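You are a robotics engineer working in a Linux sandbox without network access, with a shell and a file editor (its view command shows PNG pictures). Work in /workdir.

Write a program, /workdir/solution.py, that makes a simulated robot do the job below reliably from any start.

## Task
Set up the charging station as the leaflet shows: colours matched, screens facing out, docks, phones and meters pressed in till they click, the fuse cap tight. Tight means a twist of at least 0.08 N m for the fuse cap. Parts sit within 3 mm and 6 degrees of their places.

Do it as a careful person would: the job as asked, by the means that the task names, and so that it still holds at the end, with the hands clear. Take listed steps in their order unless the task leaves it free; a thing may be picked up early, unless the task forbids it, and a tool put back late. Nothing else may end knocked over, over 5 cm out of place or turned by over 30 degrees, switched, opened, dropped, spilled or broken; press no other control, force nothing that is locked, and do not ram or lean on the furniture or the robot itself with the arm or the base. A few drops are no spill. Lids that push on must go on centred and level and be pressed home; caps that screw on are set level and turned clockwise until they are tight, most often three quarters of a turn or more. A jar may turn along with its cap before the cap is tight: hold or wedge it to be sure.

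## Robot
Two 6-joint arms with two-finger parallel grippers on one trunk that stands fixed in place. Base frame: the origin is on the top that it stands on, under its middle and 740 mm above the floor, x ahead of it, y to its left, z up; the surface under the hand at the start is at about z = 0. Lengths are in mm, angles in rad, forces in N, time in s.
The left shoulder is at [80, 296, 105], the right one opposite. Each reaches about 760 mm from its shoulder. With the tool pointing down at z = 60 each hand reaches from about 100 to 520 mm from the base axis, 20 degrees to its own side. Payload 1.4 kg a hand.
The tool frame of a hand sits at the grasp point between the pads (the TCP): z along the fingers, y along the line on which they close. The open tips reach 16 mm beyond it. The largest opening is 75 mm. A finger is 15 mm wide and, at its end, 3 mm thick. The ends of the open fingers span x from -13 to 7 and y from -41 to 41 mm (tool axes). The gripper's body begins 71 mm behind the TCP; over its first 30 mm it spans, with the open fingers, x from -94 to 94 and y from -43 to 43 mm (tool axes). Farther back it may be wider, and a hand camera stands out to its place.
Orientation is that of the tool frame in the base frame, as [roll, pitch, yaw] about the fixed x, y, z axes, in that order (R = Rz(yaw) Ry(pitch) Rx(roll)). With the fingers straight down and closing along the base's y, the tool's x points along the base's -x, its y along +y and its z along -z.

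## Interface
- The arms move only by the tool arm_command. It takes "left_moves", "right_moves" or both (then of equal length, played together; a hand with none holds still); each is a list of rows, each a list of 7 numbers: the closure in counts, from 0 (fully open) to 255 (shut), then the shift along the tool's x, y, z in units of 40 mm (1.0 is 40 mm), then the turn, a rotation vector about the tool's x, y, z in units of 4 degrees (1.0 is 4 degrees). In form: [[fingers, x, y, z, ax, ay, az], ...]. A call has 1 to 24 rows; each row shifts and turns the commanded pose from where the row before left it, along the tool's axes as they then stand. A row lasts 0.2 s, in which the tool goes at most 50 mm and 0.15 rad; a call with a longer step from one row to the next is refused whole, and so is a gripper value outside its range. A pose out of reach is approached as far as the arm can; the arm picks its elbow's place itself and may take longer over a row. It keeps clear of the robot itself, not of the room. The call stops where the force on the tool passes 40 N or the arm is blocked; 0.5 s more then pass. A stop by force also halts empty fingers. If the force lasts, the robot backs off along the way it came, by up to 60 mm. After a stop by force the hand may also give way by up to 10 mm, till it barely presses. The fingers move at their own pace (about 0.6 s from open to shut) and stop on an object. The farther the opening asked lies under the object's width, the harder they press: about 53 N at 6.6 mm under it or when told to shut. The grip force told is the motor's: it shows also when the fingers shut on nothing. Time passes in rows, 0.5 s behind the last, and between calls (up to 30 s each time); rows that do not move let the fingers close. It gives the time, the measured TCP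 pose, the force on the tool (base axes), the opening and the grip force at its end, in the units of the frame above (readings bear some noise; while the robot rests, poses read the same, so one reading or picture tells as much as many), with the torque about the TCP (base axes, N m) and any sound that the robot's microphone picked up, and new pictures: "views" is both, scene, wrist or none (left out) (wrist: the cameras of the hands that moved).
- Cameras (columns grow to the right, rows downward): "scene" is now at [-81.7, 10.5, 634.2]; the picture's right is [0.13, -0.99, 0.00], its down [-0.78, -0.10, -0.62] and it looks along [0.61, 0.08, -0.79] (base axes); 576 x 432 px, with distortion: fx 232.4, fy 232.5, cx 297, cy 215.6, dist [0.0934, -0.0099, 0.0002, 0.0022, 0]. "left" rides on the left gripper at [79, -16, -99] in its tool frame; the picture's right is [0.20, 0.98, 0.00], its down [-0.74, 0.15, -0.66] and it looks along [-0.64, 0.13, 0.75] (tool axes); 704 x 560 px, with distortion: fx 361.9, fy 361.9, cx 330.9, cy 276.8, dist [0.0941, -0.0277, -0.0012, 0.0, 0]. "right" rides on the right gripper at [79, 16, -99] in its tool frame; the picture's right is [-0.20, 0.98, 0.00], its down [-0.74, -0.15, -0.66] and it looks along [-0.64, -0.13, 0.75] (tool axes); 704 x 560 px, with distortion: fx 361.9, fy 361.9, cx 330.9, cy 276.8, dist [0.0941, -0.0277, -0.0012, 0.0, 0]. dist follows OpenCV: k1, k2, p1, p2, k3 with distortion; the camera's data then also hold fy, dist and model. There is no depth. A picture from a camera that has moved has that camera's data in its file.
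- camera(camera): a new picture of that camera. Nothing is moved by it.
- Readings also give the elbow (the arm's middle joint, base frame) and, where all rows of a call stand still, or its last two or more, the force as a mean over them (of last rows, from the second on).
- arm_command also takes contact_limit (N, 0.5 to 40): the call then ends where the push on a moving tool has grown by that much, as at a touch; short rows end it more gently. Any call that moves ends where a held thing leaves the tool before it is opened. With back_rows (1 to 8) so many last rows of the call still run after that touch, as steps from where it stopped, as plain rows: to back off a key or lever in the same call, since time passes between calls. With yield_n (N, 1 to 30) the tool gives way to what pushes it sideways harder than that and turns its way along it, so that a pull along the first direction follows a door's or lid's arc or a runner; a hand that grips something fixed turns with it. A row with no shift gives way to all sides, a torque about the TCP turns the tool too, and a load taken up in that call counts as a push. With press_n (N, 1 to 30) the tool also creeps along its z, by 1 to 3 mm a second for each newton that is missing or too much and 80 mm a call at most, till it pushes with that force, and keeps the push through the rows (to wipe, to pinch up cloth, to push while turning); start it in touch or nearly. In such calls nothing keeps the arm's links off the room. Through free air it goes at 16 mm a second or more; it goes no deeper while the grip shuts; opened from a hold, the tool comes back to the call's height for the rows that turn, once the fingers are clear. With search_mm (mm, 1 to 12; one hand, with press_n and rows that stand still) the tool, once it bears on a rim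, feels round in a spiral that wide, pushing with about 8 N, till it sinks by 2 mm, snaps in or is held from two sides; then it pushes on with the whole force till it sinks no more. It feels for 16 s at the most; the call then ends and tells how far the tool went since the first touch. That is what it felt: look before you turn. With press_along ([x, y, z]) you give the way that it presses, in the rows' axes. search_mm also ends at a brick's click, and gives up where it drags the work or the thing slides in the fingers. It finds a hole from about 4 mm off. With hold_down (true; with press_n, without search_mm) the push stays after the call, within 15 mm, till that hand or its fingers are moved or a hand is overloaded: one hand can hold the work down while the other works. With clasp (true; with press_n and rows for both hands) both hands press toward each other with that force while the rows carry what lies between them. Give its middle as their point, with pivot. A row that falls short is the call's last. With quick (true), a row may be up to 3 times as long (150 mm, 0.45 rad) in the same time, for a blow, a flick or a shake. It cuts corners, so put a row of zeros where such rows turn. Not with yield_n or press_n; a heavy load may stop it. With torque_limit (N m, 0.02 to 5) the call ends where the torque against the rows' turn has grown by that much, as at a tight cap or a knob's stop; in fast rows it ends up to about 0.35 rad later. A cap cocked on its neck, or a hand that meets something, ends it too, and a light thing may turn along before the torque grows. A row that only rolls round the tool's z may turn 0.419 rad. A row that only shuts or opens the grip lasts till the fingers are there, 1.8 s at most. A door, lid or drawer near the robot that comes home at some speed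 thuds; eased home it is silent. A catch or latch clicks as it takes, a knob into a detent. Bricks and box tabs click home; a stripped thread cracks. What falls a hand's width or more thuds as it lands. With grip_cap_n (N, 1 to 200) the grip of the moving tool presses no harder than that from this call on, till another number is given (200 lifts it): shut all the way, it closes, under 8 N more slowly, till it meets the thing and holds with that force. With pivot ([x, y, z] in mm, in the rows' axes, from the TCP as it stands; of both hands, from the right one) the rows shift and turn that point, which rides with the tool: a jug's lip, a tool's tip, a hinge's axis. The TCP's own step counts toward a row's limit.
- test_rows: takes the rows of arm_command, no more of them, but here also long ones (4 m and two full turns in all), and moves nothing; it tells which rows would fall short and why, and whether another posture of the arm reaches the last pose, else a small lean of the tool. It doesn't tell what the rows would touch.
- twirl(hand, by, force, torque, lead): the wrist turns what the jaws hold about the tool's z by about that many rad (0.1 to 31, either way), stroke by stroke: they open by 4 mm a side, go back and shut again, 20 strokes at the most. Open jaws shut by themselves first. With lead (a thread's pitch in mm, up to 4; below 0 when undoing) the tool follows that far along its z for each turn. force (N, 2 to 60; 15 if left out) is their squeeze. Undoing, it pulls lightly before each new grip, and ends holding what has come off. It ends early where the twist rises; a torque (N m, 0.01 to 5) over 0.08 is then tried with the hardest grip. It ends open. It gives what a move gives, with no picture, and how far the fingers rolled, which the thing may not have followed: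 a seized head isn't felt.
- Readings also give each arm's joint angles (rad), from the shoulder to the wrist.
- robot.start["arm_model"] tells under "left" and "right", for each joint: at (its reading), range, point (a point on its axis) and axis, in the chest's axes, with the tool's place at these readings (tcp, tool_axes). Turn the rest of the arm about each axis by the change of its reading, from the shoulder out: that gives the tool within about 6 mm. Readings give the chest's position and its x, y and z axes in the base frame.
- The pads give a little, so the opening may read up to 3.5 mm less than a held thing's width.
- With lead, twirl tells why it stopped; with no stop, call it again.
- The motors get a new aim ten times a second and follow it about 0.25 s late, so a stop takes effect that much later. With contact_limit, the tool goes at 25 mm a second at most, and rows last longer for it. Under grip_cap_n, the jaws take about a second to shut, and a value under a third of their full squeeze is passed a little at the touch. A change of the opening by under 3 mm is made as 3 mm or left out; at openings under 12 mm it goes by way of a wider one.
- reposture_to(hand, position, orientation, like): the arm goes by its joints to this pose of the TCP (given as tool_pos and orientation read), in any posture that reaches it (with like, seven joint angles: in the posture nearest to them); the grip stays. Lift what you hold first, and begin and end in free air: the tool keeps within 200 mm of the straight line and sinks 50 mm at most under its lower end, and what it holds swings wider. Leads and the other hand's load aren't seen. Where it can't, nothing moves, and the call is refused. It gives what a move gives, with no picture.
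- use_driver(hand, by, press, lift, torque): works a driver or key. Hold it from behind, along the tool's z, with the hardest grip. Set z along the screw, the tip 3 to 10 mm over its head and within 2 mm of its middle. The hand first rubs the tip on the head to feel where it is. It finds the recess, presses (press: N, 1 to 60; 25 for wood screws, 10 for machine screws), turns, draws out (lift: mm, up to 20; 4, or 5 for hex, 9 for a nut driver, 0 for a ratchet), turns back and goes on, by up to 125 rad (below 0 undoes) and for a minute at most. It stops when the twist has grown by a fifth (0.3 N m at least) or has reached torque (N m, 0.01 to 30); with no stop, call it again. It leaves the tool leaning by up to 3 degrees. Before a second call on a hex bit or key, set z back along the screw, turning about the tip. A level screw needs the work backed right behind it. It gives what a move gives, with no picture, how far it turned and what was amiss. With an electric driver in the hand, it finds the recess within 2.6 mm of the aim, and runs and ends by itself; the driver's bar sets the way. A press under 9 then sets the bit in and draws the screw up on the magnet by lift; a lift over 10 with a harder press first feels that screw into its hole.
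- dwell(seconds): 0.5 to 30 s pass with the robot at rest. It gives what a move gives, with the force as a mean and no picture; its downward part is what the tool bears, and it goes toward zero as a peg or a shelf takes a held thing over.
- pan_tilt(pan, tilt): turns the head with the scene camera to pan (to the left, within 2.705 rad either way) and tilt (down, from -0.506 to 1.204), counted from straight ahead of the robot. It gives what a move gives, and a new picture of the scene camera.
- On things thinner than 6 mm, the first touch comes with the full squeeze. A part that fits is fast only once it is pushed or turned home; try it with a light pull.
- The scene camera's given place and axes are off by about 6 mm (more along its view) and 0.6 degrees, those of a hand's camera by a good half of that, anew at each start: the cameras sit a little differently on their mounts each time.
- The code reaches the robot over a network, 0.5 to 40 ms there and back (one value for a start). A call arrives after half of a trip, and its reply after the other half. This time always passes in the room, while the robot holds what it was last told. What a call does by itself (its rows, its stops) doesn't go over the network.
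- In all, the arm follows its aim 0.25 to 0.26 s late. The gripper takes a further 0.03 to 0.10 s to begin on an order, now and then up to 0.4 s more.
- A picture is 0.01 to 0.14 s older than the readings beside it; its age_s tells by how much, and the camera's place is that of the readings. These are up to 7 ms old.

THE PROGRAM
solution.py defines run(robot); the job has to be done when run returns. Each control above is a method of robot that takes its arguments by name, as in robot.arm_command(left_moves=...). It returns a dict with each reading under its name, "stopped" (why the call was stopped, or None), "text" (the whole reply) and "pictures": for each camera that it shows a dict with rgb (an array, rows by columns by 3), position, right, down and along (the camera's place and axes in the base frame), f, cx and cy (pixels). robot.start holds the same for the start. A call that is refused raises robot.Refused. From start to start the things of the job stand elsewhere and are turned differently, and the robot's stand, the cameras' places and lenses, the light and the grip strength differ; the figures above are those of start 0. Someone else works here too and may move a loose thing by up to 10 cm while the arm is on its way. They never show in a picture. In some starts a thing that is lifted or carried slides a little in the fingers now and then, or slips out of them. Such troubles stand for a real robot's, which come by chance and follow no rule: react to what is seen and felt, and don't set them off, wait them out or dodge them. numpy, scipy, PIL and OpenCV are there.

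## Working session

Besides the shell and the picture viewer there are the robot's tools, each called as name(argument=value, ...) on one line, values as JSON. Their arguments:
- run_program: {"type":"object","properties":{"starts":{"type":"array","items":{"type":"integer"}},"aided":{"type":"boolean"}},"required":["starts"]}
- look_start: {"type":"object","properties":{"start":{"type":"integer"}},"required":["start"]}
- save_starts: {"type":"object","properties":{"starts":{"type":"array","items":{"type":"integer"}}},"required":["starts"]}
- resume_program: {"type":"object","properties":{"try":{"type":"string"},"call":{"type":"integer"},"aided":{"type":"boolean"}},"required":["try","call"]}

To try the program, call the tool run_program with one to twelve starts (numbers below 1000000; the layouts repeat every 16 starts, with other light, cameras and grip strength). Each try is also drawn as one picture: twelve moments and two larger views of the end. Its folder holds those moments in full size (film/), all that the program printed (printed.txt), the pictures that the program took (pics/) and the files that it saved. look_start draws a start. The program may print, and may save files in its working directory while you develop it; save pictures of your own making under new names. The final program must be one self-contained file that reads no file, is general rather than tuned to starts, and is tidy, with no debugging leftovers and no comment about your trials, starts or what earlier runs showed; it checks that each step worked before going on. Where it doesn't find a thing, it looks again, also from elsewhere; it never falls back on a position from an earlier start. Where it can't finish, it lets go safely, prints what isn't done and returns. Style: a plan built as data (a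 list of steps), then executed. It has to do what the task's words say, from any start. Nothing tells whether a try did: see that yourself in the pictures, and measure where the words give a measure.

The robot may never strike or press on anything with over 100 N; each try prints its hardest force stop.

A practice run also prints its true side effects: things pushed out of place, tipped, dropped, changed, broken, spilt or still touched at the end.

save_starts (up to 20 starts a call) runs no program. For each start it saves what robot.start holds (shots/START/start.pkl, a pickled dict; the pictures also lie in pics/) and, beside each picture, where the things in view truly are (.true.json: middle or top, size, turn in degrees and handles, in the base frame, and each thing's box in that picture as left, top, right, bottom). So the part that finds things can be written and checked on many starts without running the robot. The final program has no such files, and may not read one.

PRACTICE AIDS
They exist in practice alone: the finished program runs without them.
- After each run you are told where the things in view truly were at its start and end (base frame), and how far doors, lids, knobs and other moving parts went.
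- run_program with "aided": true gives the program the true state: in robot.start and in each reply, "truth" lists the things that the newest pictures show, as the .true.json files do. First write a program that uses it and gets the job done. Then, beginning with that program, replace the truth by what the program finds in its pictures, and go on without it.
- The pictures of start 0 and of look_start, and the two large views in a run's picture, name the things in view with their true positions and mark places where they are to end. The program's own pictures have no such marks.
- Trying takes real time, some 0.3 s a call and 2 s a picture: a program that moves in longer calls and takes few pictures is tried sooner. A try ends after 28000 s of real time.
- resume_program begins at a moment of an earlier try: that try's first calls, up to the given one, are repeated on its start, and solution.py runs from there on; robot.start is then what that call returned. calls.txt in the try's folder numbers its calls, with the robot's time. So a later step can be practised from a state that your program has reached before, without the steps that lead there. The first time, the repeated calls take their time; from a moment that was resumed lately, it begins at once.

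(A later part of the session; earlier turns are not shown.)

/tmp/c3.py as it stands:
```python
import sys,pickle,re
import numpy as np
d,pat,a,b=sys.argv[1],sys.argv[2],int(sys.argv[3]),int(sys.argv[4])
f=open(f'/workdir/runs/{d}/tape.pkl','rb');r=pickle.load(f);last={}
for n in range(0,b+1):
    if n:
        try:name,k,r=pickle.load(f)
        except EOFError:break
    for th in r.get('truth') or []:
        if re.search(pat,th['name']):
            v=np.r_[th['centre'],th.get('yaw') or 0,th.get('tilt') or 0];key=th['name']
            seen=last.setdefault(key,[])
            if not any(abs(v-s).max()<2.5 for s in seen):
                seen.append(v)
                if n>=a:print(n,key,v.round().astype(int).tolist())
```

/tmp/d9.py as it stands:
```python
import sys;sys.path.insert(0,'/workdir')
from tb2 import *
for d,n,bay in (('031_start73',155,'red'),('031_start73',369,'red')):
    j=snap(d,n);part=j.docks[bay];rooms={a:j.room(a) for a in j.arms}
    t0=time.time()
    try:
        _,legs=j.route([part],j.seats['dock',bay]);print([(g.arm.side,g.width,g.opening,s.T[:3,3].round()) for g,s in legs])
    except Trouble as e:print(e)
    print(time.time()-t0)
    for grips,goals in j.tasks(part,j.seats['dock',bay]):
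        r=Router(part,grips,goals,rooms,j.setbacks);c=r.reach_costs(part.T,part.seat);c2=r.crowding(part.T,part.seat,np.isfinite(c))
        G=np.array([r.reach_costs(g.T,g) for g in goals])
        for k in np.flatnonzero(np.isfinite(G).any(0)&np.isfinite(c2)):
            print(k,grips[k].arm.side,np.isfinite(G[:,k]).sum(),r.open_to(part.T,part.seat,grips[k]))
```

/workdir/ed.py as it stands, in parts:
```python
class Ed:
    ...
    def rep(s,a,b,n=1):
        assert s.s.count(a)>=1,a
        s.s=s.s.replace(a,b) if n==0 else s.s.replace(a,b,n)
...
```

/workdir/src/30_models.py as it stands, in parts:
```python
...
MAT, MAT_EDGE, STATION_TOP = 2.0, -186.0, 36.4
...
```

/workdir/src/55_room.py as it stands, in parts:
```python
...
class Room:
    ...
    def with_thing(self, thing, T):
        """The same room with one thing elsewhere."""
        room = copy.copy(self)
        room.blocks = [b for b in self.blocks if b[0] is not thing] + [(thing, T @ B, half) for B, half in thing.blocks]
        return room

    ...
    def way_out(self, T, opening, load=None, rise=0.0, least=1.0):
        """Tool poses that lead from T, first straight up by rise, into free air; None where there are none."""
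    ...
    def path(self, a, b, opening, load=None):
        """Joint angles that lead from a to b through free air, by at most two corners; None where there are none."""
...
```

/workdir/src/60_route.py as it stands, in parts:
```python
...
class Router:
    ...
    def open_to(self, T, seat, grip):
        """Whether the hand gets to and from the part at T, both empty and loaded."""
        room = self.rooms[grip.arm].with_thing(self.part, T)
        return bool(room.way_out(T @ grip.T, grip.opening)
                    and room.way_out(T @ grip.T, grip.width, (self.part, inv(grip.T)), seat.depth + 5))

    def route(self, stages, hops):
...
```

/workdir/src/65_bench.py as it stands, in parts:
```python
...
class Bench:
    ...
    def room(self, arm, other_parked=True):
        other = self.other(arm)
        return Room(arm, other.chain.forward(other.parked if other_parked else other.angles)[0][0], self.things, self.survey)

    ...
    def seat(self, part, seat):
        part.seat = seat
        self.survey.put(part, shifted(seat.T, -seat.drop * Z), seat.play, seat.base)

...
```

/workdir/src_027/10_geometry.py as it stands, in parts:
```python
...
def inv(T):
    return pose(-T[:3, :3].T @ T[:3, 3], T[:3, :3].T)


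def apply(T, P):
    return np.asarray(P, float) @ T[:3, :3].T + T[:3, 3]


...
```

```bash
cd /workdir; cat > /tmp/e.py <<'E'
import sys;sys.path.insert(0,'/workdir')
from ed import Ed
with Ed('60_route.py') as e:
    e.rep('''        room = self.rooms[grip.arm].with_thing(self.part, T)
        return bool(room.way_out(T @ grip.T, grip.opening)
                    and room.way_out(T @ grip.T, grip.width, (self.part, inv(grip.T)), seat.depth + 5))''',
'''        room = self.rooms[grip.arm].with_thing(self.part, T)
        depth = max(seat.depth, MAT - apply(T, self.part.corners)[:, 2].min())
        return bool(room.way_out(T @ grip.T, grip.opening)
                    and room.way_out(T @ grip.T, grip.width, (self.part, inv(grip.T)), depth + 5))''')
E
python /tmp/e.py; python build.py; python /tmp/d9.py 2>&1 | grep -v "^[0-9]* \(left\|right\)" | tail; ./lg.sh 031_start73 266 290 220; python /tmp/c3.py 031_start73 'red dock' 140 156
```

```text
2455 lines
[('left', np.float64(28.0), np.float64(39.0), array([194., -17.,   9.]))]
0.33907651901245117
[('left', np.float64(28.0), np.float64(39.0), array([168., -17.,   9.]))]
0.3755028247833252
#267 move r 0.2 err [-2.28 -1.31 -2.38] 
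#268 move r 0.1 err [-0.5 0.16 0.02] 
#268 held True 175 0.86 [-0.59 0.17 -0. 0.03 0.44 0.33]
#268 fit station ok 610 0.98 [-0.15 0.42 -0.37 0.03 -0.02 -0.03]
#268 miss [-0.91 -0.38 15.96 -0.09 0.65 0.01] depth 8.5 F [-0.5 0.9 -0.4]
#271 lower [-0.67 -0.03 -1.94] F [-0.7 -0.9 1.6]
#271 held True 129 0.80 [-0.56 0.17 0.15 0.02 0.19 0.07]
#271 fit station ok 594 0.99 [-0.41 0.09 -0.15 -0.05 0.06 -0.06]
#271 miss [-0.58 0.01 6.67 -0.61 1.42 -0.04] depth 8.5 F [-0.7 -0.9 1.6]
#272 wiggle 4.0 [ 1.03 -0.67 -3.67] F [ 1.3 1.2 -1.1] 
#272 held True 121 0.77 [-0.16 0.13 0.03 0.19 0.04 -0.12]
#272 fit station ok 556 0.99 [ 0.37 -0.66 0.11 0.02 -0.05 -0.2 ]
#272 miss [-0.07 0.21 2.77 -0.41 1.5 -0.2 ] depth 8.5 F [ 1.3 1.2 -1.1]
#273 move r 0.1 err [-0.05 1.06 1.79] 
#274 press 6 [-1.07 0.82 -0.24] F [0.5 0.8 9.2] 
#275 press 10 [-2.08 0.84 -2.25] F [-1.2 1. 14.8] 
#276 press 14 [-3.42 0.45 -3.56] F [ 0.5 -0.6 18.6] 
#277 press 18 [-5.2 -0.64 -6.21] F [ 0.8 0.1 20.5] 
#278 TEXT arm_command None ['heard: snap']
#278 press 22 [ -6.86 -1.33 -11.53] F [ 0.9 1.2 24.1] 
#279 press 18.0 [-1.14 0.81 -1.29] F [-1.8 -2.8 0.5] 
#279 held True 113 0.77 [-0.41 0.21 0.29 0.15 -0.06 0.16]
#279 fit station ok 605 0.96 [-1.38 0.34 -1.4 -0.01 0.31 0.03]
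#279 miss [ 0.01 0.25 0.36 0.32 -0.25 -0.14] depth 8.5 F [-1.8 -2.8 0.5]
#281 fingers 51.1 51.1 0.1
#282 move r 0.25 err [-0.52 0.06 -1.58] 
#282 fit station ok 591 0.99 [ 0.69 0.01 1.32 0.01 -0.18 -0. ]
#282 fit green dock ok 85 0.85 [ 0.74 0.01 -0.03 0.15 0.32 -0.65]
#282 STEP the blue dock
#282 ROUTE blue dock [226.65 35.7 1.51] -95 [('right', 't32 z25 w40', array([290.85, 38.45])), ('right', 't36 z25 w40', array([ 430.69, -128.84]))]
#284 move r 1.0 err [ 0.19 -0.06 -1.36] 
#284 fit station ok 221 0.98 [ 0.13 1.39 0.7 0.47 -0.1 -0.05]
#284 fit blue dock ok 169 0.92 [-0.1 -0.91 1.64 -0.37 -0.34 0.78]
#285 move r 0.3 err [ 0.6 0.65 -1.41] 
#285 fit station ok 194 0.96 [ 0.13 -0.42 0.08 0.13 -0.09 -0.18]
#285 fit blue dock ok 187 0.72 [ 0.07 -0.29 0.5 -0.15 -1.4 -0.13]
#286 move r 0.2 err [-0.42 0.6 -0.03] 
#287 fingers 0 39.1 54.8
#288 move r 0.15 err [ 0.54 0.68 -0.95] 
#288 held False 177 0.13 [ 0.15 0.22 -2.21 1.13 6.27 2.61]
#288 fit station ok 206 0.98 [-0.14 0.71 0.29 0.25 -0.03 -0.02]
#289 move r 0.3 err [ 0.64 -0.55 -1.51] 
146 red dock [266, 99, 25, 158, 179]
147 red dock [254, 104, 45, 158, 179]
149 red dock [198, 73, 44, -122, 115]
150 red dock [197, 73, 44, -119, 114]
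151 red dock [199, 72, 30, -120, 114]
152 red dock [197, 71, 24, -116, 114]
154 red dock [199, 80, 20, 77, 90]
```

```bash
cd /workdir; cat src/00_head.py src/10_geometry.py src/20_fit.py
```

```text
import collections
import copy
import functools
import itertools
import re

import cv2
import numpy as np
from scipy.linalg import block_diag
from scipy.spatial import ConvexHull
from scipy.spatial.transform import Rotation

# ---------------------------------------------------------------- geometry

X, Y, Z = np.eye(3)
DOWN = np.diag([-1.0, 1.0, -1.0])


def rot(axis, angle):
    """Rotation matrix (or a stack of them) about a unit axis."""
    return Rotation.from_rotvec(np.multiply.outer(angle, np.asarray(axis, float))).as_matrix()


def pose(p=(0, 0, 0), R=None):
    T = np.eye(4)
    T[:3, 3] = p
    if R is not None:
        T[:3, :3] = R
    return T


def flat_pose(x, y, z, yaw=0.0):
    return pose((x, y, z), rot(Z, yaw))


def inv(T):
    return pose(-T[:3, :3].T @ T[:3, 3], T[:3, :3].T)


def apply(T, P):
    return np.asarray(P, float) @ T[:3, :3].T + T[:3, 3]


def shifted(T, by):
    return pose(T[:3, 3] + by, T[:3, :3])


def step(d):
    """The pose that a shift and a rotation vector make."""
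    return pose(d[:3], Rotation.from_rotvec(d[3:]).as_matrix())


def gap(A, B):
    """Shift and rotation vector from pose A to pose B, in A's axes."""
    D = inv(A) @ B
    return np.r_[D[:3, 3], Rotation.from_matrix(D[:3, :3]).as_rotvec()]


def between(A, B, share):
    return A @ step(gap(A, B) * share)


def yaw_of(T):
    return np.arctan2(T[1, 0], T[0, 0])


def lean_of(T):
    return np.arccos(np.clip(T[2, 2], -1, 1))


def wrap(a):
    return (a + np.pi) % (2 * np.pi) - np.pi


def norm(v):
    return np.linalg.norm(v, axis=-1)


def unit(v):
    v = np.asarray(v, float)
    return v / (norm(v)[..., None] + 1e-12)


def skew(v):
    return np.cross(np.eye(3), v)


def carry_over(T):
    """Turns a small motion of a frame into the motion of a pose T that rides on it."""
    R = T[:3, :3].T
    return np.block([[R, -R @ skew(T[:3, 3])], [np.zeros((3, 3)), R]])


def spread(mm, deg):
    """Covariance of a pose from its standard deviations along and about its axes."""
    return np.diag(np.r_[np.broadcast_to(mm, 3), np.radians(np.broadcast_to(deg, 3))] ** 2)


class Solid:
    """A convex body: the hull of some points. Its tone tells how its outline shows in a picture."""

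    def __init__(self, points, tone=None):
        hull = ConvexHull(np.asarray(points, float))
        self.points, self.tone = hull.points[hull.vertices], tone
        _, first, face = np.unique(hull.equations.round(4) + 0.0, axis=0, return_index=True, return_inverse=True)
        self.planes, face = hull.equations[first], face.ravel()
        ends, sides = [], []
        for i, (corners, others) in enumerate(zip(hull.simplices, hull.neighbors)):
            for k, j in enumerate(others):
                if j > i and face[i] != face[j]:
                    ends.append(hull.points[np.delete(corners, k)])
                    sides.append((face[i], face[j]))
        self.ends, self.sides = np.array(ends), np.array(sides)
        self.middle = (self.points.min(0) + self.points.max(0)) / 2
        self.radius = norm(self.points - self.middle).max()

    def entry(self, eye, P, grow=0.0):
        """At which share of the way from eye to each of the points P this body begins (1: nowhere), and by which face."""
        n, d = self.planes[:, :3], self.planes[:, 3] - grow
        start, rate = n @ eye + d, (P - eye) @ n.T
        t = -start / np.where(abs(rate) < 1e-9, 1e-9, rate)
        enter, leave = np.where(rate < -1e-9, t, 0), np.where(rate >= -1e-9, t, 1).min(1)
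        return np.where(enter.max(1) < np.minimum(leave, 1), enter.max(1), 1), enter.argmax(1)

    def hides(self, eye, P, grow=0.0):
        """Which of the points P lie behind or in this body, seen from eye."""
        return self.entry(eye, P, grow)[0] < 1


def box(x, y, z, tone=None, bevel=0.0):
    """A block between the given bounds; a number stands for plus and minus that much."""
    bounds = [(-b, b) if np.isscalar(b) else b for b in (x, y, z)]
    corners = np.array(list(itertools.product(*bounds)), float)
    if bevel:
        inward = np.sign(corners.mean(0) - corners) * bevel
        corners = np.concatenate([corners + inward * (1 - axis) for axis in np.eye(3)])
    return Solid(corners, tone)


def rounded(a, b, r, n=3):
    """Outline of a rectangle with half sides a and b and round corners."""
    turns = [(k + i / n) * np.pi / 2 for k in range(4) for i in range(n + 1)]
    signs = np.repeat([(1, 1), (-1, 1), (-1, -1), (1, -1)], n + 1, axis=0)
    return signs * (a - r, b - r) + r * np.c_[np.cos(turns), np.sin(turns)]


def slab(axis, middle, a, b, half, r, bevel=0.0, tone=None):
    """A plate across the given axis, with round corners and bevelled rims."""
    layers = [(bevel, half), (0, half - bevel)]
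    P = [np.insert(rounded(a - cut, b - cut, r - cut), axis, sign * h, axis=1)
         for cut, h in layers for sign in (-1, 1)]
    return Solid(np.concatenate(P) + middle, tone)


def drum(radius, z, tone=None, at=(0, 0), sides=20):
    a = np.arange(sides) * 2 * np.pi / sides
    ring = at + radius * 1.005 * np.c_[np.cos(a), np.sin(a)]
    return Solid([(x, y, h) for x, y in ring for h in z], tone)
# ---------------------------------------------------------------- fitting shapes to pictures

# A tone is a mix of red, green and blue that rises from outside an edge to inside it. "any" takes any change.
TONES = {
    "red": (0.8, -0.5, -0.3), "yellow": (0.4, 0.4, -0.8), "green": (-0.3, 0.8, -0.5), "blue": (-0.1, -0.7, 0.8),
    "dark": (-0.33, -0.34, -0.33), "light": (0.5, 0.3, 0.2), "any": (0, 0, 0),
}
COLOURS = ("red", "yellow", "green", "blue")
TONES.update({"not " + colour: tuple(-v for v in TONES[colour]) for colour in COLOURS})


class Shape:
    """Convex bodies, and marks: lines on their faces as (end, end, inward, face normal, tone, chamfer)."""

    def __init__(self, solids, marks=()):
        self.solids, self.marks = list(solids), list(marks)

    def __add__(self, other):
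        return Shape(self.solids + other.solids, self.marks + other.marks)

    def moved(self, by):
        return Shape([Solid(solid.points + by, solid.tone) for solid in self.solids],
                     [(a + by, b + by, *rest) for a, b, *rest in self.marks])

    def lines(self, eye):
        """The marks that face the eye and the outlines of the bodies."""
        found = []
        for a, b, inward, normal, tone, chamfer in self.marks:
            sight = unit(eye - (a + b) / 2)
            if sight @ normal > 0.12:
                sunk = chamfer * ((normal - inward) if sight @ (normal + inward) < 0 else 0)
                found.append((a + sunk, b + sunk, inward, tone, -1))
        for i, solid in enumerate(self.solids):
            if solid.tone:
                facing = solid.planes[:, :3] @ eye + solid.planes[:, 3] > 0
                for a, b in solid.ends[facing[solid.sides[:, 0]] != facing[solid.sides[:, 1]]]:
                    found.append((a, b, solid.middle - a, solid.tone, i))
        return found


def frame_marks(middle, u, v, tone, chamfer=0.0, corner=0.0):
    """The four sides of a rectangle with half sides u and v on a face with normal u x v."""
    middle, u, v = (np.array(w, float) for w in (middle, u, v))
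    normal = unit(np.cross(u, v))
    middle = middle - chamfer * normal
    return [(middle + s * p - q, middle + s * p + q, -s * unit(p), normal, tone, chamfer)
            for p, q in ((u, v - corner * unit(v)), (v, u - corner * unit(u))) for s in (-1, 1)]


def ring_marks(radius, z, tone, on_top=False):
    """A circle about the z axis: the rim of a drum's top, or a line round its side."""
    turns = np.arange(9) * np.pi / 4
    P = 1.04 * radius * np.c_[np.cos(turns), np.sin(turns), 0 * turns]
    return [(a + z * Z, b + z * Z, *((-unit(a + b), Z) if on_top else (-Z, unit(a + b))), tone, 0) for a, b in zip(P, P[1:])]


class View:
    """A picture with its lens. T is the camera's pose and cov its doubt."""

    def __init__(self, picture, gains=None):
        self.focus = np.array([picture["f"], picture.get("fy", picture["f"])], float)
        self.centre = np.array([picture["cx"], picture["cy"]], float)
        self.dist = np.array(picture.get("dist", np.zeros(5)), float)
        axes = np.array([picture["right"], picture["down"], picture["along"]], float).T
        self.T = self.read = pose(picture["position"], Rotation.from_matrix(axes).as_matrix())
        self.cov = np.zeros((6, 6))
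        self.blinds = []
        rgb = np.asarray(picture["rgb"], np.float32)[..., :3]
        self.size = np.array(rgb.shape[1::-1])
        self.gains = self.balance(rgb) if gains is None else gains
        rgb = cv2.GaussianBlur(rgb, (0, 0), 0.6) * self.gains.astype(np.float32)
        self.image = rgb / np.float32(np.percentile(rgb[::6, ::6].mean(2), 85))

    @staticmethod
    def balance(rgb):
        """Gains that make the commonest bright colour grey, leaving out the bluish half of the picture."""
        px = cv2.blur(rgb, (5, 5))[::6, ::6].reshape(-1, 3) + 1
        px = np.log(px[px.mean(1) > np.percentile(px.mean(1), 45)])
        tint = px - px.mean(1, keepdims=True)
        warmth = tint[:, 0] - tint[:, 2]
        cast = np.median(tint[warmth >= np.median(warmth)], 0)
        for width in (0.15, 0.1, 0.06):
            weight = np.exp(-(norm(tint - cast) / width) ** 2) + 1e-9
            cast = weight @ tint / weight.sum()
        return np.exp(-cast)

    def lens(self, Q):
        """Pixels of points given in the camera's frame."""
        depth = np.maximum(Q[..., 2], 1e-3)
        x, y = np.clip(Q[..., 0] / depth, -1.5, 1.5), np.clip(Q[..., 1] / depth, -1.5, 1.5)
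        k1, k2, p1, p2, k3 = self.dist
        r2 = x * x + y * y
        far = np.minimum(r2, 2.6)
        g = 1 + far * (k1 + far * (k2 + far * k3))
        bent = np.stack([x * g + 2 * p1 * x * y + p2 * (r2 + 2 * x * x),
                         y * g + p1 * (r2 + 2 * y * y) + 2 * p2 * x * y], -1)
        return bent * self.focus + self.centre

    def project(self, P):
        return self.lens(apply(inv(self.T), P))

    def rays(self, uv):
        uv = np.atleast_2d(np.asarray(uv, float))
        Q = np.c_[(uv - self.centre) / self.focus, np.ones(len(uv))]
        for _ in range(10):
            Q[:, :2] += 0.85 * (uv - self.lens(Q)) / self.focus
        return Q @ self.T[:3, :3].T

    def on_level(self, uv, z):
        ray = self.rays(uv)
        return self.T[:3, 3] + ray * ((z - self.T[2, 3]) / np.minimum(ray[:, 2], -1e-3))[:, None]

    def holds(self, uv, rim=3):
        return ((uv > rim) & (uv < self.size - 1 - rim)).all(-1)

    def shows(self, thing):
        """Whether the middle of a thing lies well within the picture."""
        Q = apply(inv(self.T) @ thing.T, thing.middle)
        return Q[2] > 30 and self.holds(self.lens(Q), 25)

    def sample(self, uv, image=None):
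        uv = np.asarray(uv, np.float32)
        image = self.image if image is None else image
        return cv2.remap(image, uv[..., 0], uv[..., 1], cv2.INTER_LINEAR, borderMode=cv2.BORDER_REPLICATE)

    def hidden(self, P, others=()):
        """Which points the hand's own body or other things, as (shape, pose, margin), hide."""
        eye, out = self.T[:3, 3], np.zeros(len(P), bool)
        sight = unit(P - eye)
        for shape, T, grow in [*self.blinds, *others]:
            back = inv(T)
            local_eye, local = apply(back, eye), apply(back, P)
            for solid in shape.solids:
                offset = apply(T, solid.middle) - eye
                near = ~out & (norm(np.cross(sight, offset)) < solid.radius + 2 * grow)
                if near.any():
                    out[near] = solid.hides(local_eye, local[near], grow)
        return out


class Edges:
    """Points on the lines of a shape that a view should show, and how they move with the shape's pose."""

    def __init__(self, view, shape, T, others, spacing):
        self.view, self.count = view, 0
        to_camera = inv(view.T) @ T
        eye = inv(to_camera)[:3, 3]
        lines = shape.lines(eye)
        if not lines:
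            return
        a, b, inward = (np.array([line[k] for line in lines]) for k in range(3))
        pixel = norm((a + b) / 2 - eye) / view.focus[0]
        length = norm(np.cross(b - a, unit(a - eye))) / pixel
        is_mark = np.array([line[4] < 0 for line in lines])
        counts = np.clip(np.round(length / spacing), length > 1.2, 60).astype(int)
        line = np.repeat(np.arange(len(lines)), counts)
        share = np.concatenate([(np.arange(n) + 0.5) / max(n, 1) for n in counts])
        trim = np.where(is_mark, np.minimum(1.5 / (length + 1e-6), 0.3), 0)[line]
        P = a[line] + (b - a)[line] * (trim + share * (1 - 2 * trim))[:, None]
        out = unit(np.cross((b - a)[line], P - eye))
        out *= -np.sign((out * inward[line]).sum(1))[:, None] * pixel[line, None]
        Q = apply(to_camera, P)
        keep = (Q[:, 2] > 20) & view.holds(view.lens(Q))
        self.total = len(P)
        owner = np.array([item[4] for item in lines])[line]
        tone = np.array([item[3] for item in lines])[line]
        for i, solid in enumerate(shape.solids):
            keep &= (owner == i) | ~solid.hides(eye, P + unit(eye - P) * np.where(owner < 0, 2.5, 0.3)[:, None])
            if solid.tone:
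                keep &= (owner == i) | (owner < 0) | (tone != solid.tone) | ~solid.hides(eye, eye + 3 * (P + 1.5 * out - eye))
        keep[keep] = ~view.hidden(apply(T, P[keep]), others)
        self.count = int(keep.sum())
        if not self.count:
            return
        P, Q, out, self.line, self.tone = P[keep], Q[keep], out[keep], line[keep], tone[keep]
        self.P, self.uv = P, view.lens(Q)
        R = to_camera[:3, :3]
        along = unit(view.lens(Q + 0.1 * unit(b - a)[self.line] @ R.T) - self.uv)
        self.normal = along[:, ::-1] * (1, -1)
        self.normal *= np.sign(((view.lens(Q + out @ R.T) - self.uv) * self.normal).sum(1))[:, None]
        slope = np.stack([((view.lens(Q + 0.01 * R[:, k]) - self.uv) * self.normal).sum(1) for k in range(3)], 1) * 100
        self.J = np.c_[slope, np.cross(P, slope)]
        self.weight = 1 / np.sqrt(np.bincount(self.line)[self.line] * 0.25 + 1)

    def strength(self, reach):
        """How much of the expected edge there is at each whole pixel from -reach to reach outward."""
        s = np.arange(-reach - 1, reach + 2)[None, :, None]
        line = self.uv[:, None] + s * self.normal[:, None]
        along = (self.normal[:, ::-1] * (1, -1))[:, None]
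        colours = sum(self.view.sample(line + k * along) for k in (-1, 0, 1)) / 3
        change = colours[:, :-2] - colours[:, 2:]
        rise = np.einsum("nsc,nc->ns", change, np.array([TONES[t] for t in self.tone]))
        rise = np.where(self.tone[:, None] == "any", np.sqrt(change ** 2 @ (0.5, 0.25, 0.25)), np.maximum(rise, 0))
        return rise / np.sqrt(np.maximum(colours[:, 1:-1].mean(2), 0.03) + 0.1) * self.view.holds(line[:, 1:-1], 0)

    def nearest(self, reach):
        """Offset and trust of the best edge within reach of each point."""
        S = self.strength(reach + 1)
        s = np.arange(-reach, reach + 1)
        peak = (S[:, 1:-1] >= S[:, :-2]) & (S[:, 1:-1] >= S[:, 2:])
        k = (S[:, 1:-1] * peak / (1 + (s / (0.6 * reach)) ** 2)).argmax(1)
        i = np.arange(len(S))
        before, top, after = S[i, k], S[i, k + 1], S[i, k + 2]
        offset = s[k] + np.clip(0.5 * (before - after) / np.minimum(before - 2 * top + after, -1e-6), -0.6, 0.6)
        return offset, peak[i, k] * top ** 2 / (top ** 2 + 0.05 ** 2)


class Fit:
    """The pose of a shape that suits a view best. support is the share of its edges that were found."""

    def __init__(self, view, shape, T, cov, others=(), search=True):
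        self.view, self.shape, self.others = view, shape, others
        self.guess, self.prior = T, np.linalg.inv(cov + 1e-10 * np.eye(6))
        self.T, self.cov, self.info = T, cov, np.zeros((6, 6))
        self.count, self.found, self.support, self.seen = 0, 0, 0.0, 0.0
        if search:
            self.search(cov)
            self.search(cov * 0.15)
        for reach, width in ((4, 1.5), (2, 0.7), (2, 0.45)):
            self.refine(reach, width)

    def search(self, cov):
        """Tries many poses within the doubt and closes in on those that lie on the most edges."""
        edges = Edges(self.view, self.shape, self.T, self.others, 4.0)
        if edges.count < 6:
            return
        root = np.linalg.cholesky(cov + 1e-10 * np.eye(6))
        J = (edges.J @ root).astype(np.float32)
        sway = np.percentile(norm(J), 90)
        reach = int(np.clip(3 * sway + 2, 4, 70))
        S = edges.strength(reach)
        S = (S ** 2 / (S ** 2 + 0.08 ** 2) * edges.weight[:, None] ** 0.5).astype(np.float32)
        start = np.linalg.solve(root, gap(self.guess, self.T))
        rows = (np.arange(edges.count) * (2 * reach + 1))[None]
        chance = np.random.default_rng(0)
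        tries = chance.standard_normal((1500, 6)) * chance.uniform(0.3, 1.4, (1500, 1))
        tries[0] = 0
        prior = root.T @ self.prior @ root
        for blur in np.geomspace(max(sway / 3, 0.8), 0.6, 5):
            soft = np.maximum(cv2.GaussianBlur(S, (2 * int(2.5 * blur) + 1, 1), blur) * (1 + blur / 2) ** 0.7, 0.7 * S)
            soft[:, [0, -1]] = 0
            at = np.clip(np.rint(tries.astype(np.float32) @ J.T) + reach, 0, 2 * reach).astype(int)
            far = ((tries + start) @ prior * (tries + start)).sum(1)
            score = soft.ravel()[rows + at].mean(1) - 0.002 * far
            best = tries[np.argsort(-score)[:20]]
            shape = np.linalg.cholesky(np.linalg.inv(J.T @ J / (edges.count * (0.5 * blur) ** 2) + 4 * np.eye(6)))
            tries = np.r_[best, best[chance.integers(0, 20, 500)] + chance.standard_normal((500, 6)) @ shape.T]
        self.T = self.T @ step(root @ best[0])

    def refine(self, reach, width):
        edges = self.edges = Edges(self.view, self.shape, self.T, self.others, 2.5)
        self.count = edges.count
        if edges.count < 6:
            self.found, self.support = 0, 0.0
            return
        offset, trust = edges.nearest(reach)
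        drift, d = gap(self.guess, self.T), np.zeros(6)
        for _ in range(5):
            miss = offset - edges.J @ d
            w = trust * edges.weight ** 2 / (1 + (miss / width) ** 2) ** 2 / 0.3 ** 2
            self.info = edges.J.T @ (w[:, None] * edges.J)
            self.cov = np.linalg.inv(self.info + self.prior)
            d = self.cov @ (edges.J.T @ (w * offset) - self.prior @ drift)
        self.T = self.T @ step(d)
        self.hits = (abs(offset - edges.J @ d) < 1.0) & (trust > 0.3)
        self.found, self.support, self.seen = self.hits.sum(), self.hits.mean(), edges.count / edges.total
```

```bash
cd /workdir; cat src/35_spot.py src/40_chain.py
```

```text
# ---------------------------------------------------------------- spotting things in a wide view

BENCH = np.array([[40, -520], [680, 720]])


def colour_maps(view):
    """For each kind of surface, how much each pixel looks like it."""
    if not hasattr(view, "maps"):
        r, g, b = np.log(view.image + 0.03).transpose(2, 0, 1)
        u, v, bright = r - g, b - g, view.image.max(2)
        ramp = lambda x, low, high: np.clip((x - low) / (high - low), 0, 1).astype(np.float32)
        maps = {"red": ramp(u - 0.7 * abs(v), 0.15, 0.45), "yellow": ramp(-v - 2.5 * abs(u - 0.17), 0.15, 0.5),
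                "green": ramp(np.minimum(-0.62 * u, -v), 0.07, 0.22), "blue": ramp(np.minimum(v, 0.25 - u), 0.21, 0.38)}
        maps["colour"] = np.max(list(maps.values()), 0)
        maps["dark"] = ramp(-bright, -0.48, -0.3) * (1 - maps["colour"])
        maps["white"] = ramp(bright, 0.4, 0.62) * ramp(-np.hypot(u, v), -0.25, -0.12)
        maps["ground"] = (1 - maps["dark"]) * (1 - maps["colour"])
        view.maps = maps
    return view.maps


def station_sketch():
    patches = [(HOUSING.solids[0].points, "white"), (box((-43.2, -43), (-183, 147), (-28, -7)).points, "dark")]
    for bay, y in BAYS.items():
        patches += [(box((17, 45), (y - 20, y + 20), 0.1).points, "dark"), (label(bay).points, bay)]
    return patches


def rack_sketch(kind, feet):
    """Coloured patches, the farthest first, that look like a rack with things at these feet from the robot's side."""
    a, b, h = RACKS[kind][0]
    contents = {"phone": [(box(5, 29, (24, 124)), "colour"), (box((-5.2, -5), 24, (24, 117)), None)],
                "rest": [(box(2, 25, (20, 85)), "white")],
                "meter": [(box(6, 12, (12, 62)), "white"), (box((-6.2, -6), 9, (18, 55)), None)]}[kind]
    patches = [(box(a + 14, b + 14, (0, h)).points, "ground"), (box(a + 4, b + 4, (0, h + 3)).points, None),
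               (box(a, b, (0, h)).points, "dark")]
    return patches + [(solid.points + foot, look) for foot in sorted(feet, key=lambda p: -p[0]) for solid, look in contents]


def match_sketch(view, patches, T, reach):
    """Slides a sketch drawn at T over the picture. Gives the best score and the pose that goes with it."""
    outlines = [view.project(apply(T, points)) for points, _ in patches]
    low = np.floor(np.concatenate(outlines).min(0)).astype(int)
    size = np.ceil(np.concatenate(outlines).max(0)).astype(int) - low + 1
    if size.max() > 1.2 * view.size.max():
        return 0.0, T
    looks = sorted({look for _, look in patches if look})
    canvas = np.zeros(size[::-1], np.uint8)
    for outline, (_, look) in zip(outlines, patches):
        hull = cv2.convexHull(np.rint((outline - low) * 8).astype(np.int32))
        cv2.fillConvexPoly(canvas, hull, looks.index(look) + 1 if look else 0, shift=3)
    window = np.float32([[1, 0, reach - low[0]], [0, 1, reach - low[1]]])
    score = np.zeros((2 * reach + 1, 2 * reach + 1))
    for k, look in enumerate(looks):
        mask = (canvas == k + 1).astype(np.float32)
        area = cv2.warpAffine(colour_maps(view)[look], window, tuple(size + 2 * reach), flags=cv2.INTER_NEAREST)
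        score += np.log(0.05 + cv2.matchTemplate(area, mask, cv2.TM_CCORR).clip(0) / max(mask.sum(), 1)) / len(looks)
    _, best, _, at = cv2.minMaxLoc(score)
    return np.exp(best), pose(view.on_level(view.project(T[:3, 3]) + at - reach, T[2, 3])[0], T[:3, :3])


def spot_sketch(view, patches, level, yaws, around=None):
    """The best few poses of a sketch anywhere on the bench, or near a point, the best first."""
    cell = int(view.focus[0] / 6)
    uv = np.mgrid[cell // 2:view.size[0]:cell, cell // 2:view.size[1]:cell].reshape(2, -1).T
    spots = view.on_level(uv, level)
    spots = spots[((spots[:, :2] > BENCH[0] + (60, 0)) & (spots[:, :2] < BENCH[1] - (90, 0))).all(1)]
    if around is not None:
        spots = spots[norm(spots[:, :2] - around[:2]) < 220]
    tries, found = [match_sketch(view, patches, flat_pose(*spot, yaw), cell // 2 + 3)
                    for spot in spots for yaw in np.radians(yaws)], []
    while tries and len(found) < 4:
        best = max(tries, key=lambda t: t[0])
        tries = [t for t in tries if norm(t[1][:3, 3] - best[1][:3, 3]) > 30]
        for turn in (0.16, 0.08, 0.04):
            best = max((match_sketch(view, patches, best[1] @ pose(R=rot(Z, k * turn)), 5) for k in (-1, 0, 1)), key=lambda t: t[0])
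        found.append(best)
    return [T for score, T in sorted(found, key=lambda t: -t[0]) if score > 0.3 and T[0, 3] > BENCH[0, 0] + 90]


def shake_sketch(view, patches, T, cov):
    """The best few poses of a sketch that is believed to be at T, give or take cov."""
    chance, found = np.random.default_rng(0), [(0.0, T)]
    for share, count, reach in ((1.2, 60, 45), (0.4, 40, 14), (0.15, 24, 6)):
        shakes = chance.multivariate_normal(np.zeros(6), cov, count) * share
        found += [match_sketch(view, patches, best @ step(d), reach) for d, (_, best) in zip(shakes, itertools.cycle(found))]
        found = sorted(found, key=lambda f: -f[0])[:4]
    return [T for score, T in found if score > 0.2]


class Patch:
    """The pixels of a view round a spot on the ground, to judge poses of a thing of one colour by.

    Left out are those where other things stand in front, and those where things of the same colour lie behind.
    """

    def __init__(self, view, spot, radius, colour, others, alike):
        self.eye, point = view.T[:3, 3], spot + 13 * Z
        reach = radius * view.focus[0] / apply(inv(view.T), point)[2]
        grid = np.mgrid[-1:1:90j, -1:1:90j].reshape(2, -1).T
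        uv = view.project(point) + 1.2 * reach * grid[norm(grid) < 1]
        ends = view.on_level(uv, spot[2] - 2)
        free = view.holds(uv) & ~view.hidden(view.on_level(uv, point[2] + 8), others) & ~view.hidden(ends, alike)
        self.ends = ends[free]
        self.colour = view.sample(uv[None], colour_maps(view)[colour])[0, free]
        self.light = np.log(view.sample(uv[None])[0, free].max(1) + 0.03)

    def misfit(self, shape, T):
        """The share of the thing's area that a pose leaves unexplained: by its colour, and by an even light on each face."""
        eye, ends = apply(inv(T), self.eye), apply(inv(T), self.ends)
        nearest, side, filled = np.ones(len(ends)), np.zeros(len(ends), int), np.zeros(len(ends))
        for solid in shape.solids:
            share, face = solid.entry(eye, ends)
            front = share < nearest
            sides = (np.c_[solid.planes[:, :3], -solid.planes[:, :3]]).argmax(1)
            nearest[front], side[front], filled[front] = share[front], sides[face[front]], solid.tone in COLOURS
        weight = filled * self.colour
        even = np.bincount(side, weight * self.light, 6) / (np.bincount(side, weight, 6) + 1e-6)
        uneven = weight * np.minimum((self.light - even[side]) ** 2 / 0.3 ** 2, 1)
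        return ((filled - self.colour) ** 2 + 0.3 * uneven).sum() / (self.colour.sum() + 1)


def spot_blobs(view, look, size, level, known):
    """Places of patches of one look that suit a thing of this size, the best first. known: (points, margin) to leave out."""
    mask = (colour_maps(view)[look] > 0.5).astype(np.uint8)
    for points, margin in known:
        inside = apply(inv(view.T), points)[:, 2] > 10
        if inside.sum() > 2:
            hull = cv2.convexHull(np.rint(view.project(points[inside])).astype(np.int32))
            cv2.fillConvexPoly(mask, hull, 0)
            cv2.polylines(mask, [hull], True, 0, max(1, int(2 * margin * view.focus[0] / norm(points.mean(0) - view.T[:3, 3]))))
    _, _, stats, middles = cv2.connectedComponentsWithStats(cv2.morphologyEx(mask, cv2.MORPH_OPEN, np.ones((2, 2))))
    found = []
    for (_, _, wide, high, area), uv in zip(stats[1:], middles[1:]):
        spot = view.on_level(uv, level)[0]
        depth = apply(inv(view.T), spot)[2]
        share = area * (depth / view.focus[0] / size) ** 2 * depth / norm(spot - view.T[:3, 3])
        if (spot[:2] > BENCH[0]).all() and (spot[:2] < BENCH[1]).all() and 0.04 < share < 2.5:
            found.append((np.exp(-abs(np.log(share))) * min(1, area / max(wide, high) ** 2 / 0.5), spot))
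    return [spot for _, spot in sorted(found, key=lambda f: -f[0])]

# ---------------------------------------------------------------- kinematics

JOINTS = [0, 1, 3, 4, 5, 6]
STRAIGHT = 0.3  # an elbow that is bent less than this does not move smoothly


class Chain:
    """The six joints of one arm. Every method takes a stack of joint angles or poses."""

    def __init__(self, start, side):
        model = start["arm_model"][side]
        axes, origin = np.array(start["chest axes"]), np.array(start["chest position"])
        self.home, self.range = np.array(model["at"])[JOINTS], np.array(model["range"])[JOINTS]
        self.points = np.array(model["point"])[JOINTS] @ axes + origin
        self.axes = unit(np.array(model["axis"])[JOINTS] @ axes)
        self.tool = pose(np.array(model["tcp"]) @ axes + origin,
                         Rotation.from_matrix((np.array(model["tool_axes"]) @ axes).T).as_matrix())
        p, a = self.points, self.axes
        wrist = p[5] + a[5] * ((p[4] - p[5]) @ a[5])
        self.wrist, self.roll_axis = apply(inv(self.tool), wrist), a[5] @ self.tool[:3, :3]
        self.bearing = np.arctan2(-a[1, 0], a[1, 1])
        self.links = [self.in_plane(v, self.bearing) for v in np.diff([*p[:4], wrist], axis=0)]
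        self.bend_axis = self.in_plane(a[4], self.bearing)
        self.handed = np.sign(np.cross(a[1], a[5]) @ a[4])

    @staticmethod
    def in_plane(v, bearing):
        return v[..., 0] * np.cos(bearing) + v[..., 1] * np.sin(bearing) - 1j * v[..., 2]

    def forward(self, q):
        """The tool's poses, and a point on each joint's axis with that axis."""
        q = np.atleast_2d(q)
        R, shift, points, axes = np.eye(3)[None], np.zeros((1, 3)), [], []
        for p, a, angle in zip(self.points, self.axes, (q - self.home).T):
            at = R @ p + shift
            R = R @ rot(a, angle)
            shift = at - R @ p
            points.append(R @ p + shift)
            axes.append(R @ a)
        T = np.tile(np.eye(4), (len(q), 1, 1))
        T[:, :3, :3], T[:, :3, 3] = R, shift
        return T @ self.tool, np.stack(points, 1), np.stack(axes, 1)

    def jacobian(self, q, at=(0, 0, 0)):
        """Shift of a point of the tool and turn of the tool, in base axes, for each joint."""
        T, points, axes = self.forward(q)
        lever = (T[:, :3, :3] @ np.asarray(at, float) + T[:, :3, 3])[:, None] - points
        return np.concatenate([np.cross(axes, lever), axes], 2).transpose(0, 2, 1)

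    def own_weight(self, q):
        """Torque of the arm's weight about each joint, in N m."""
        T, p, axes = self.forward(q)
        on_tool = [T[:, :3, :3] @ v + T[:, :3, 3] for v in (self.wrist, self.wrist * (1, 1, 0.55))]
        masses = zip((1.3, 1.0, 0.45, 0.4, 0.7), [(p[:, 1] + p[:, 2]) / 2, (p[:, 2] + p[:, 3]) / 2, p[:, 4], *on_tool])
        return sum((np.cross(centre[:, None] - p, -9.81e-3 * kg * Z) * axes).sum(2) * (np.arange(6) <= k + 1)
                   for k, (kg, centre) in enumerate(masses))

    def inverse(self, T):
        """Joint angles, elbow up, and by how much they stay within their ranges (below 0: out of reach)."""
        T = np.reshape(T, (-1, 4, 4))
        R, a = T[:, :3, :3], self.axes
        shoulder, upper, fore, hand = self.links
        wrist = T[:, :3, 3] + R @ self.wrist - self.points[0]
        bearing = np.arctan2(wrist[:, 1], wrist[:, 0])
        across = np.stack([-np.sin(bearing), np.cos(bearing), 0 * bearing], 1)
        pitch = np.angle(self.in_plane(self.handed * np.cross(across, R @ self.roll_axis), bearing) / self.bend_axis)
        span = self.in_plane(wrist, bearing) - hand * np.exp(1j * pitch) - shoulder
        cosine = (abs(span) ** 2 - abs(upper) ** 2 - abs(fore) ** 2) / (2 * abs(upper * fore))
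        crook = np.arccos(np.clip(cosine, -1, 1))
        elbow = crook - np.angle(fore / upper)
        lift = np.angle(span / (upper + fore * np.exp(1j * elbow)))
        swing = bearing - self.bearing
        rest = (rot(Z, swing) @ rot(a[1], pitch)).transpose(0, 2, 1) @ R @ self.tool[:3, :3].T
        v = rest @ a[5]
        bend = np.arctan2(v @ np.cross(a[4], a[5]), v @ a[5])
        v = rot(a[4], -bend) @ rest @ a[4]
        roll = np.arctan2(v @ np.cross(a[5], a[4]), v @ a[4])
        q = self.home + np.stack([swing * a[0, 2], lift, elbow, pitch - lift - elbow, bend, roll], 1)
        q = self.range.mean(1) + wrap(q - self.range.mean(1))
        return q, np.minimum(self.margin(q), 0.4 * (crook - STRAIGHT) + np.minimum(1 - abs(cosine), 0))

    def margin(self, q):
        return np.minimum(q - self.range[:, 0], self.range[:, 1] - q).min(-1)


def tool_axes(yaw, tilt):
    """Fingers down, heading along yaw and tipped forward by tilt (both in degrees)."""
    return rot(Z, np.radians(yaw)) @ rot(Y, -np.radians(tilt)) @ DOWN
```

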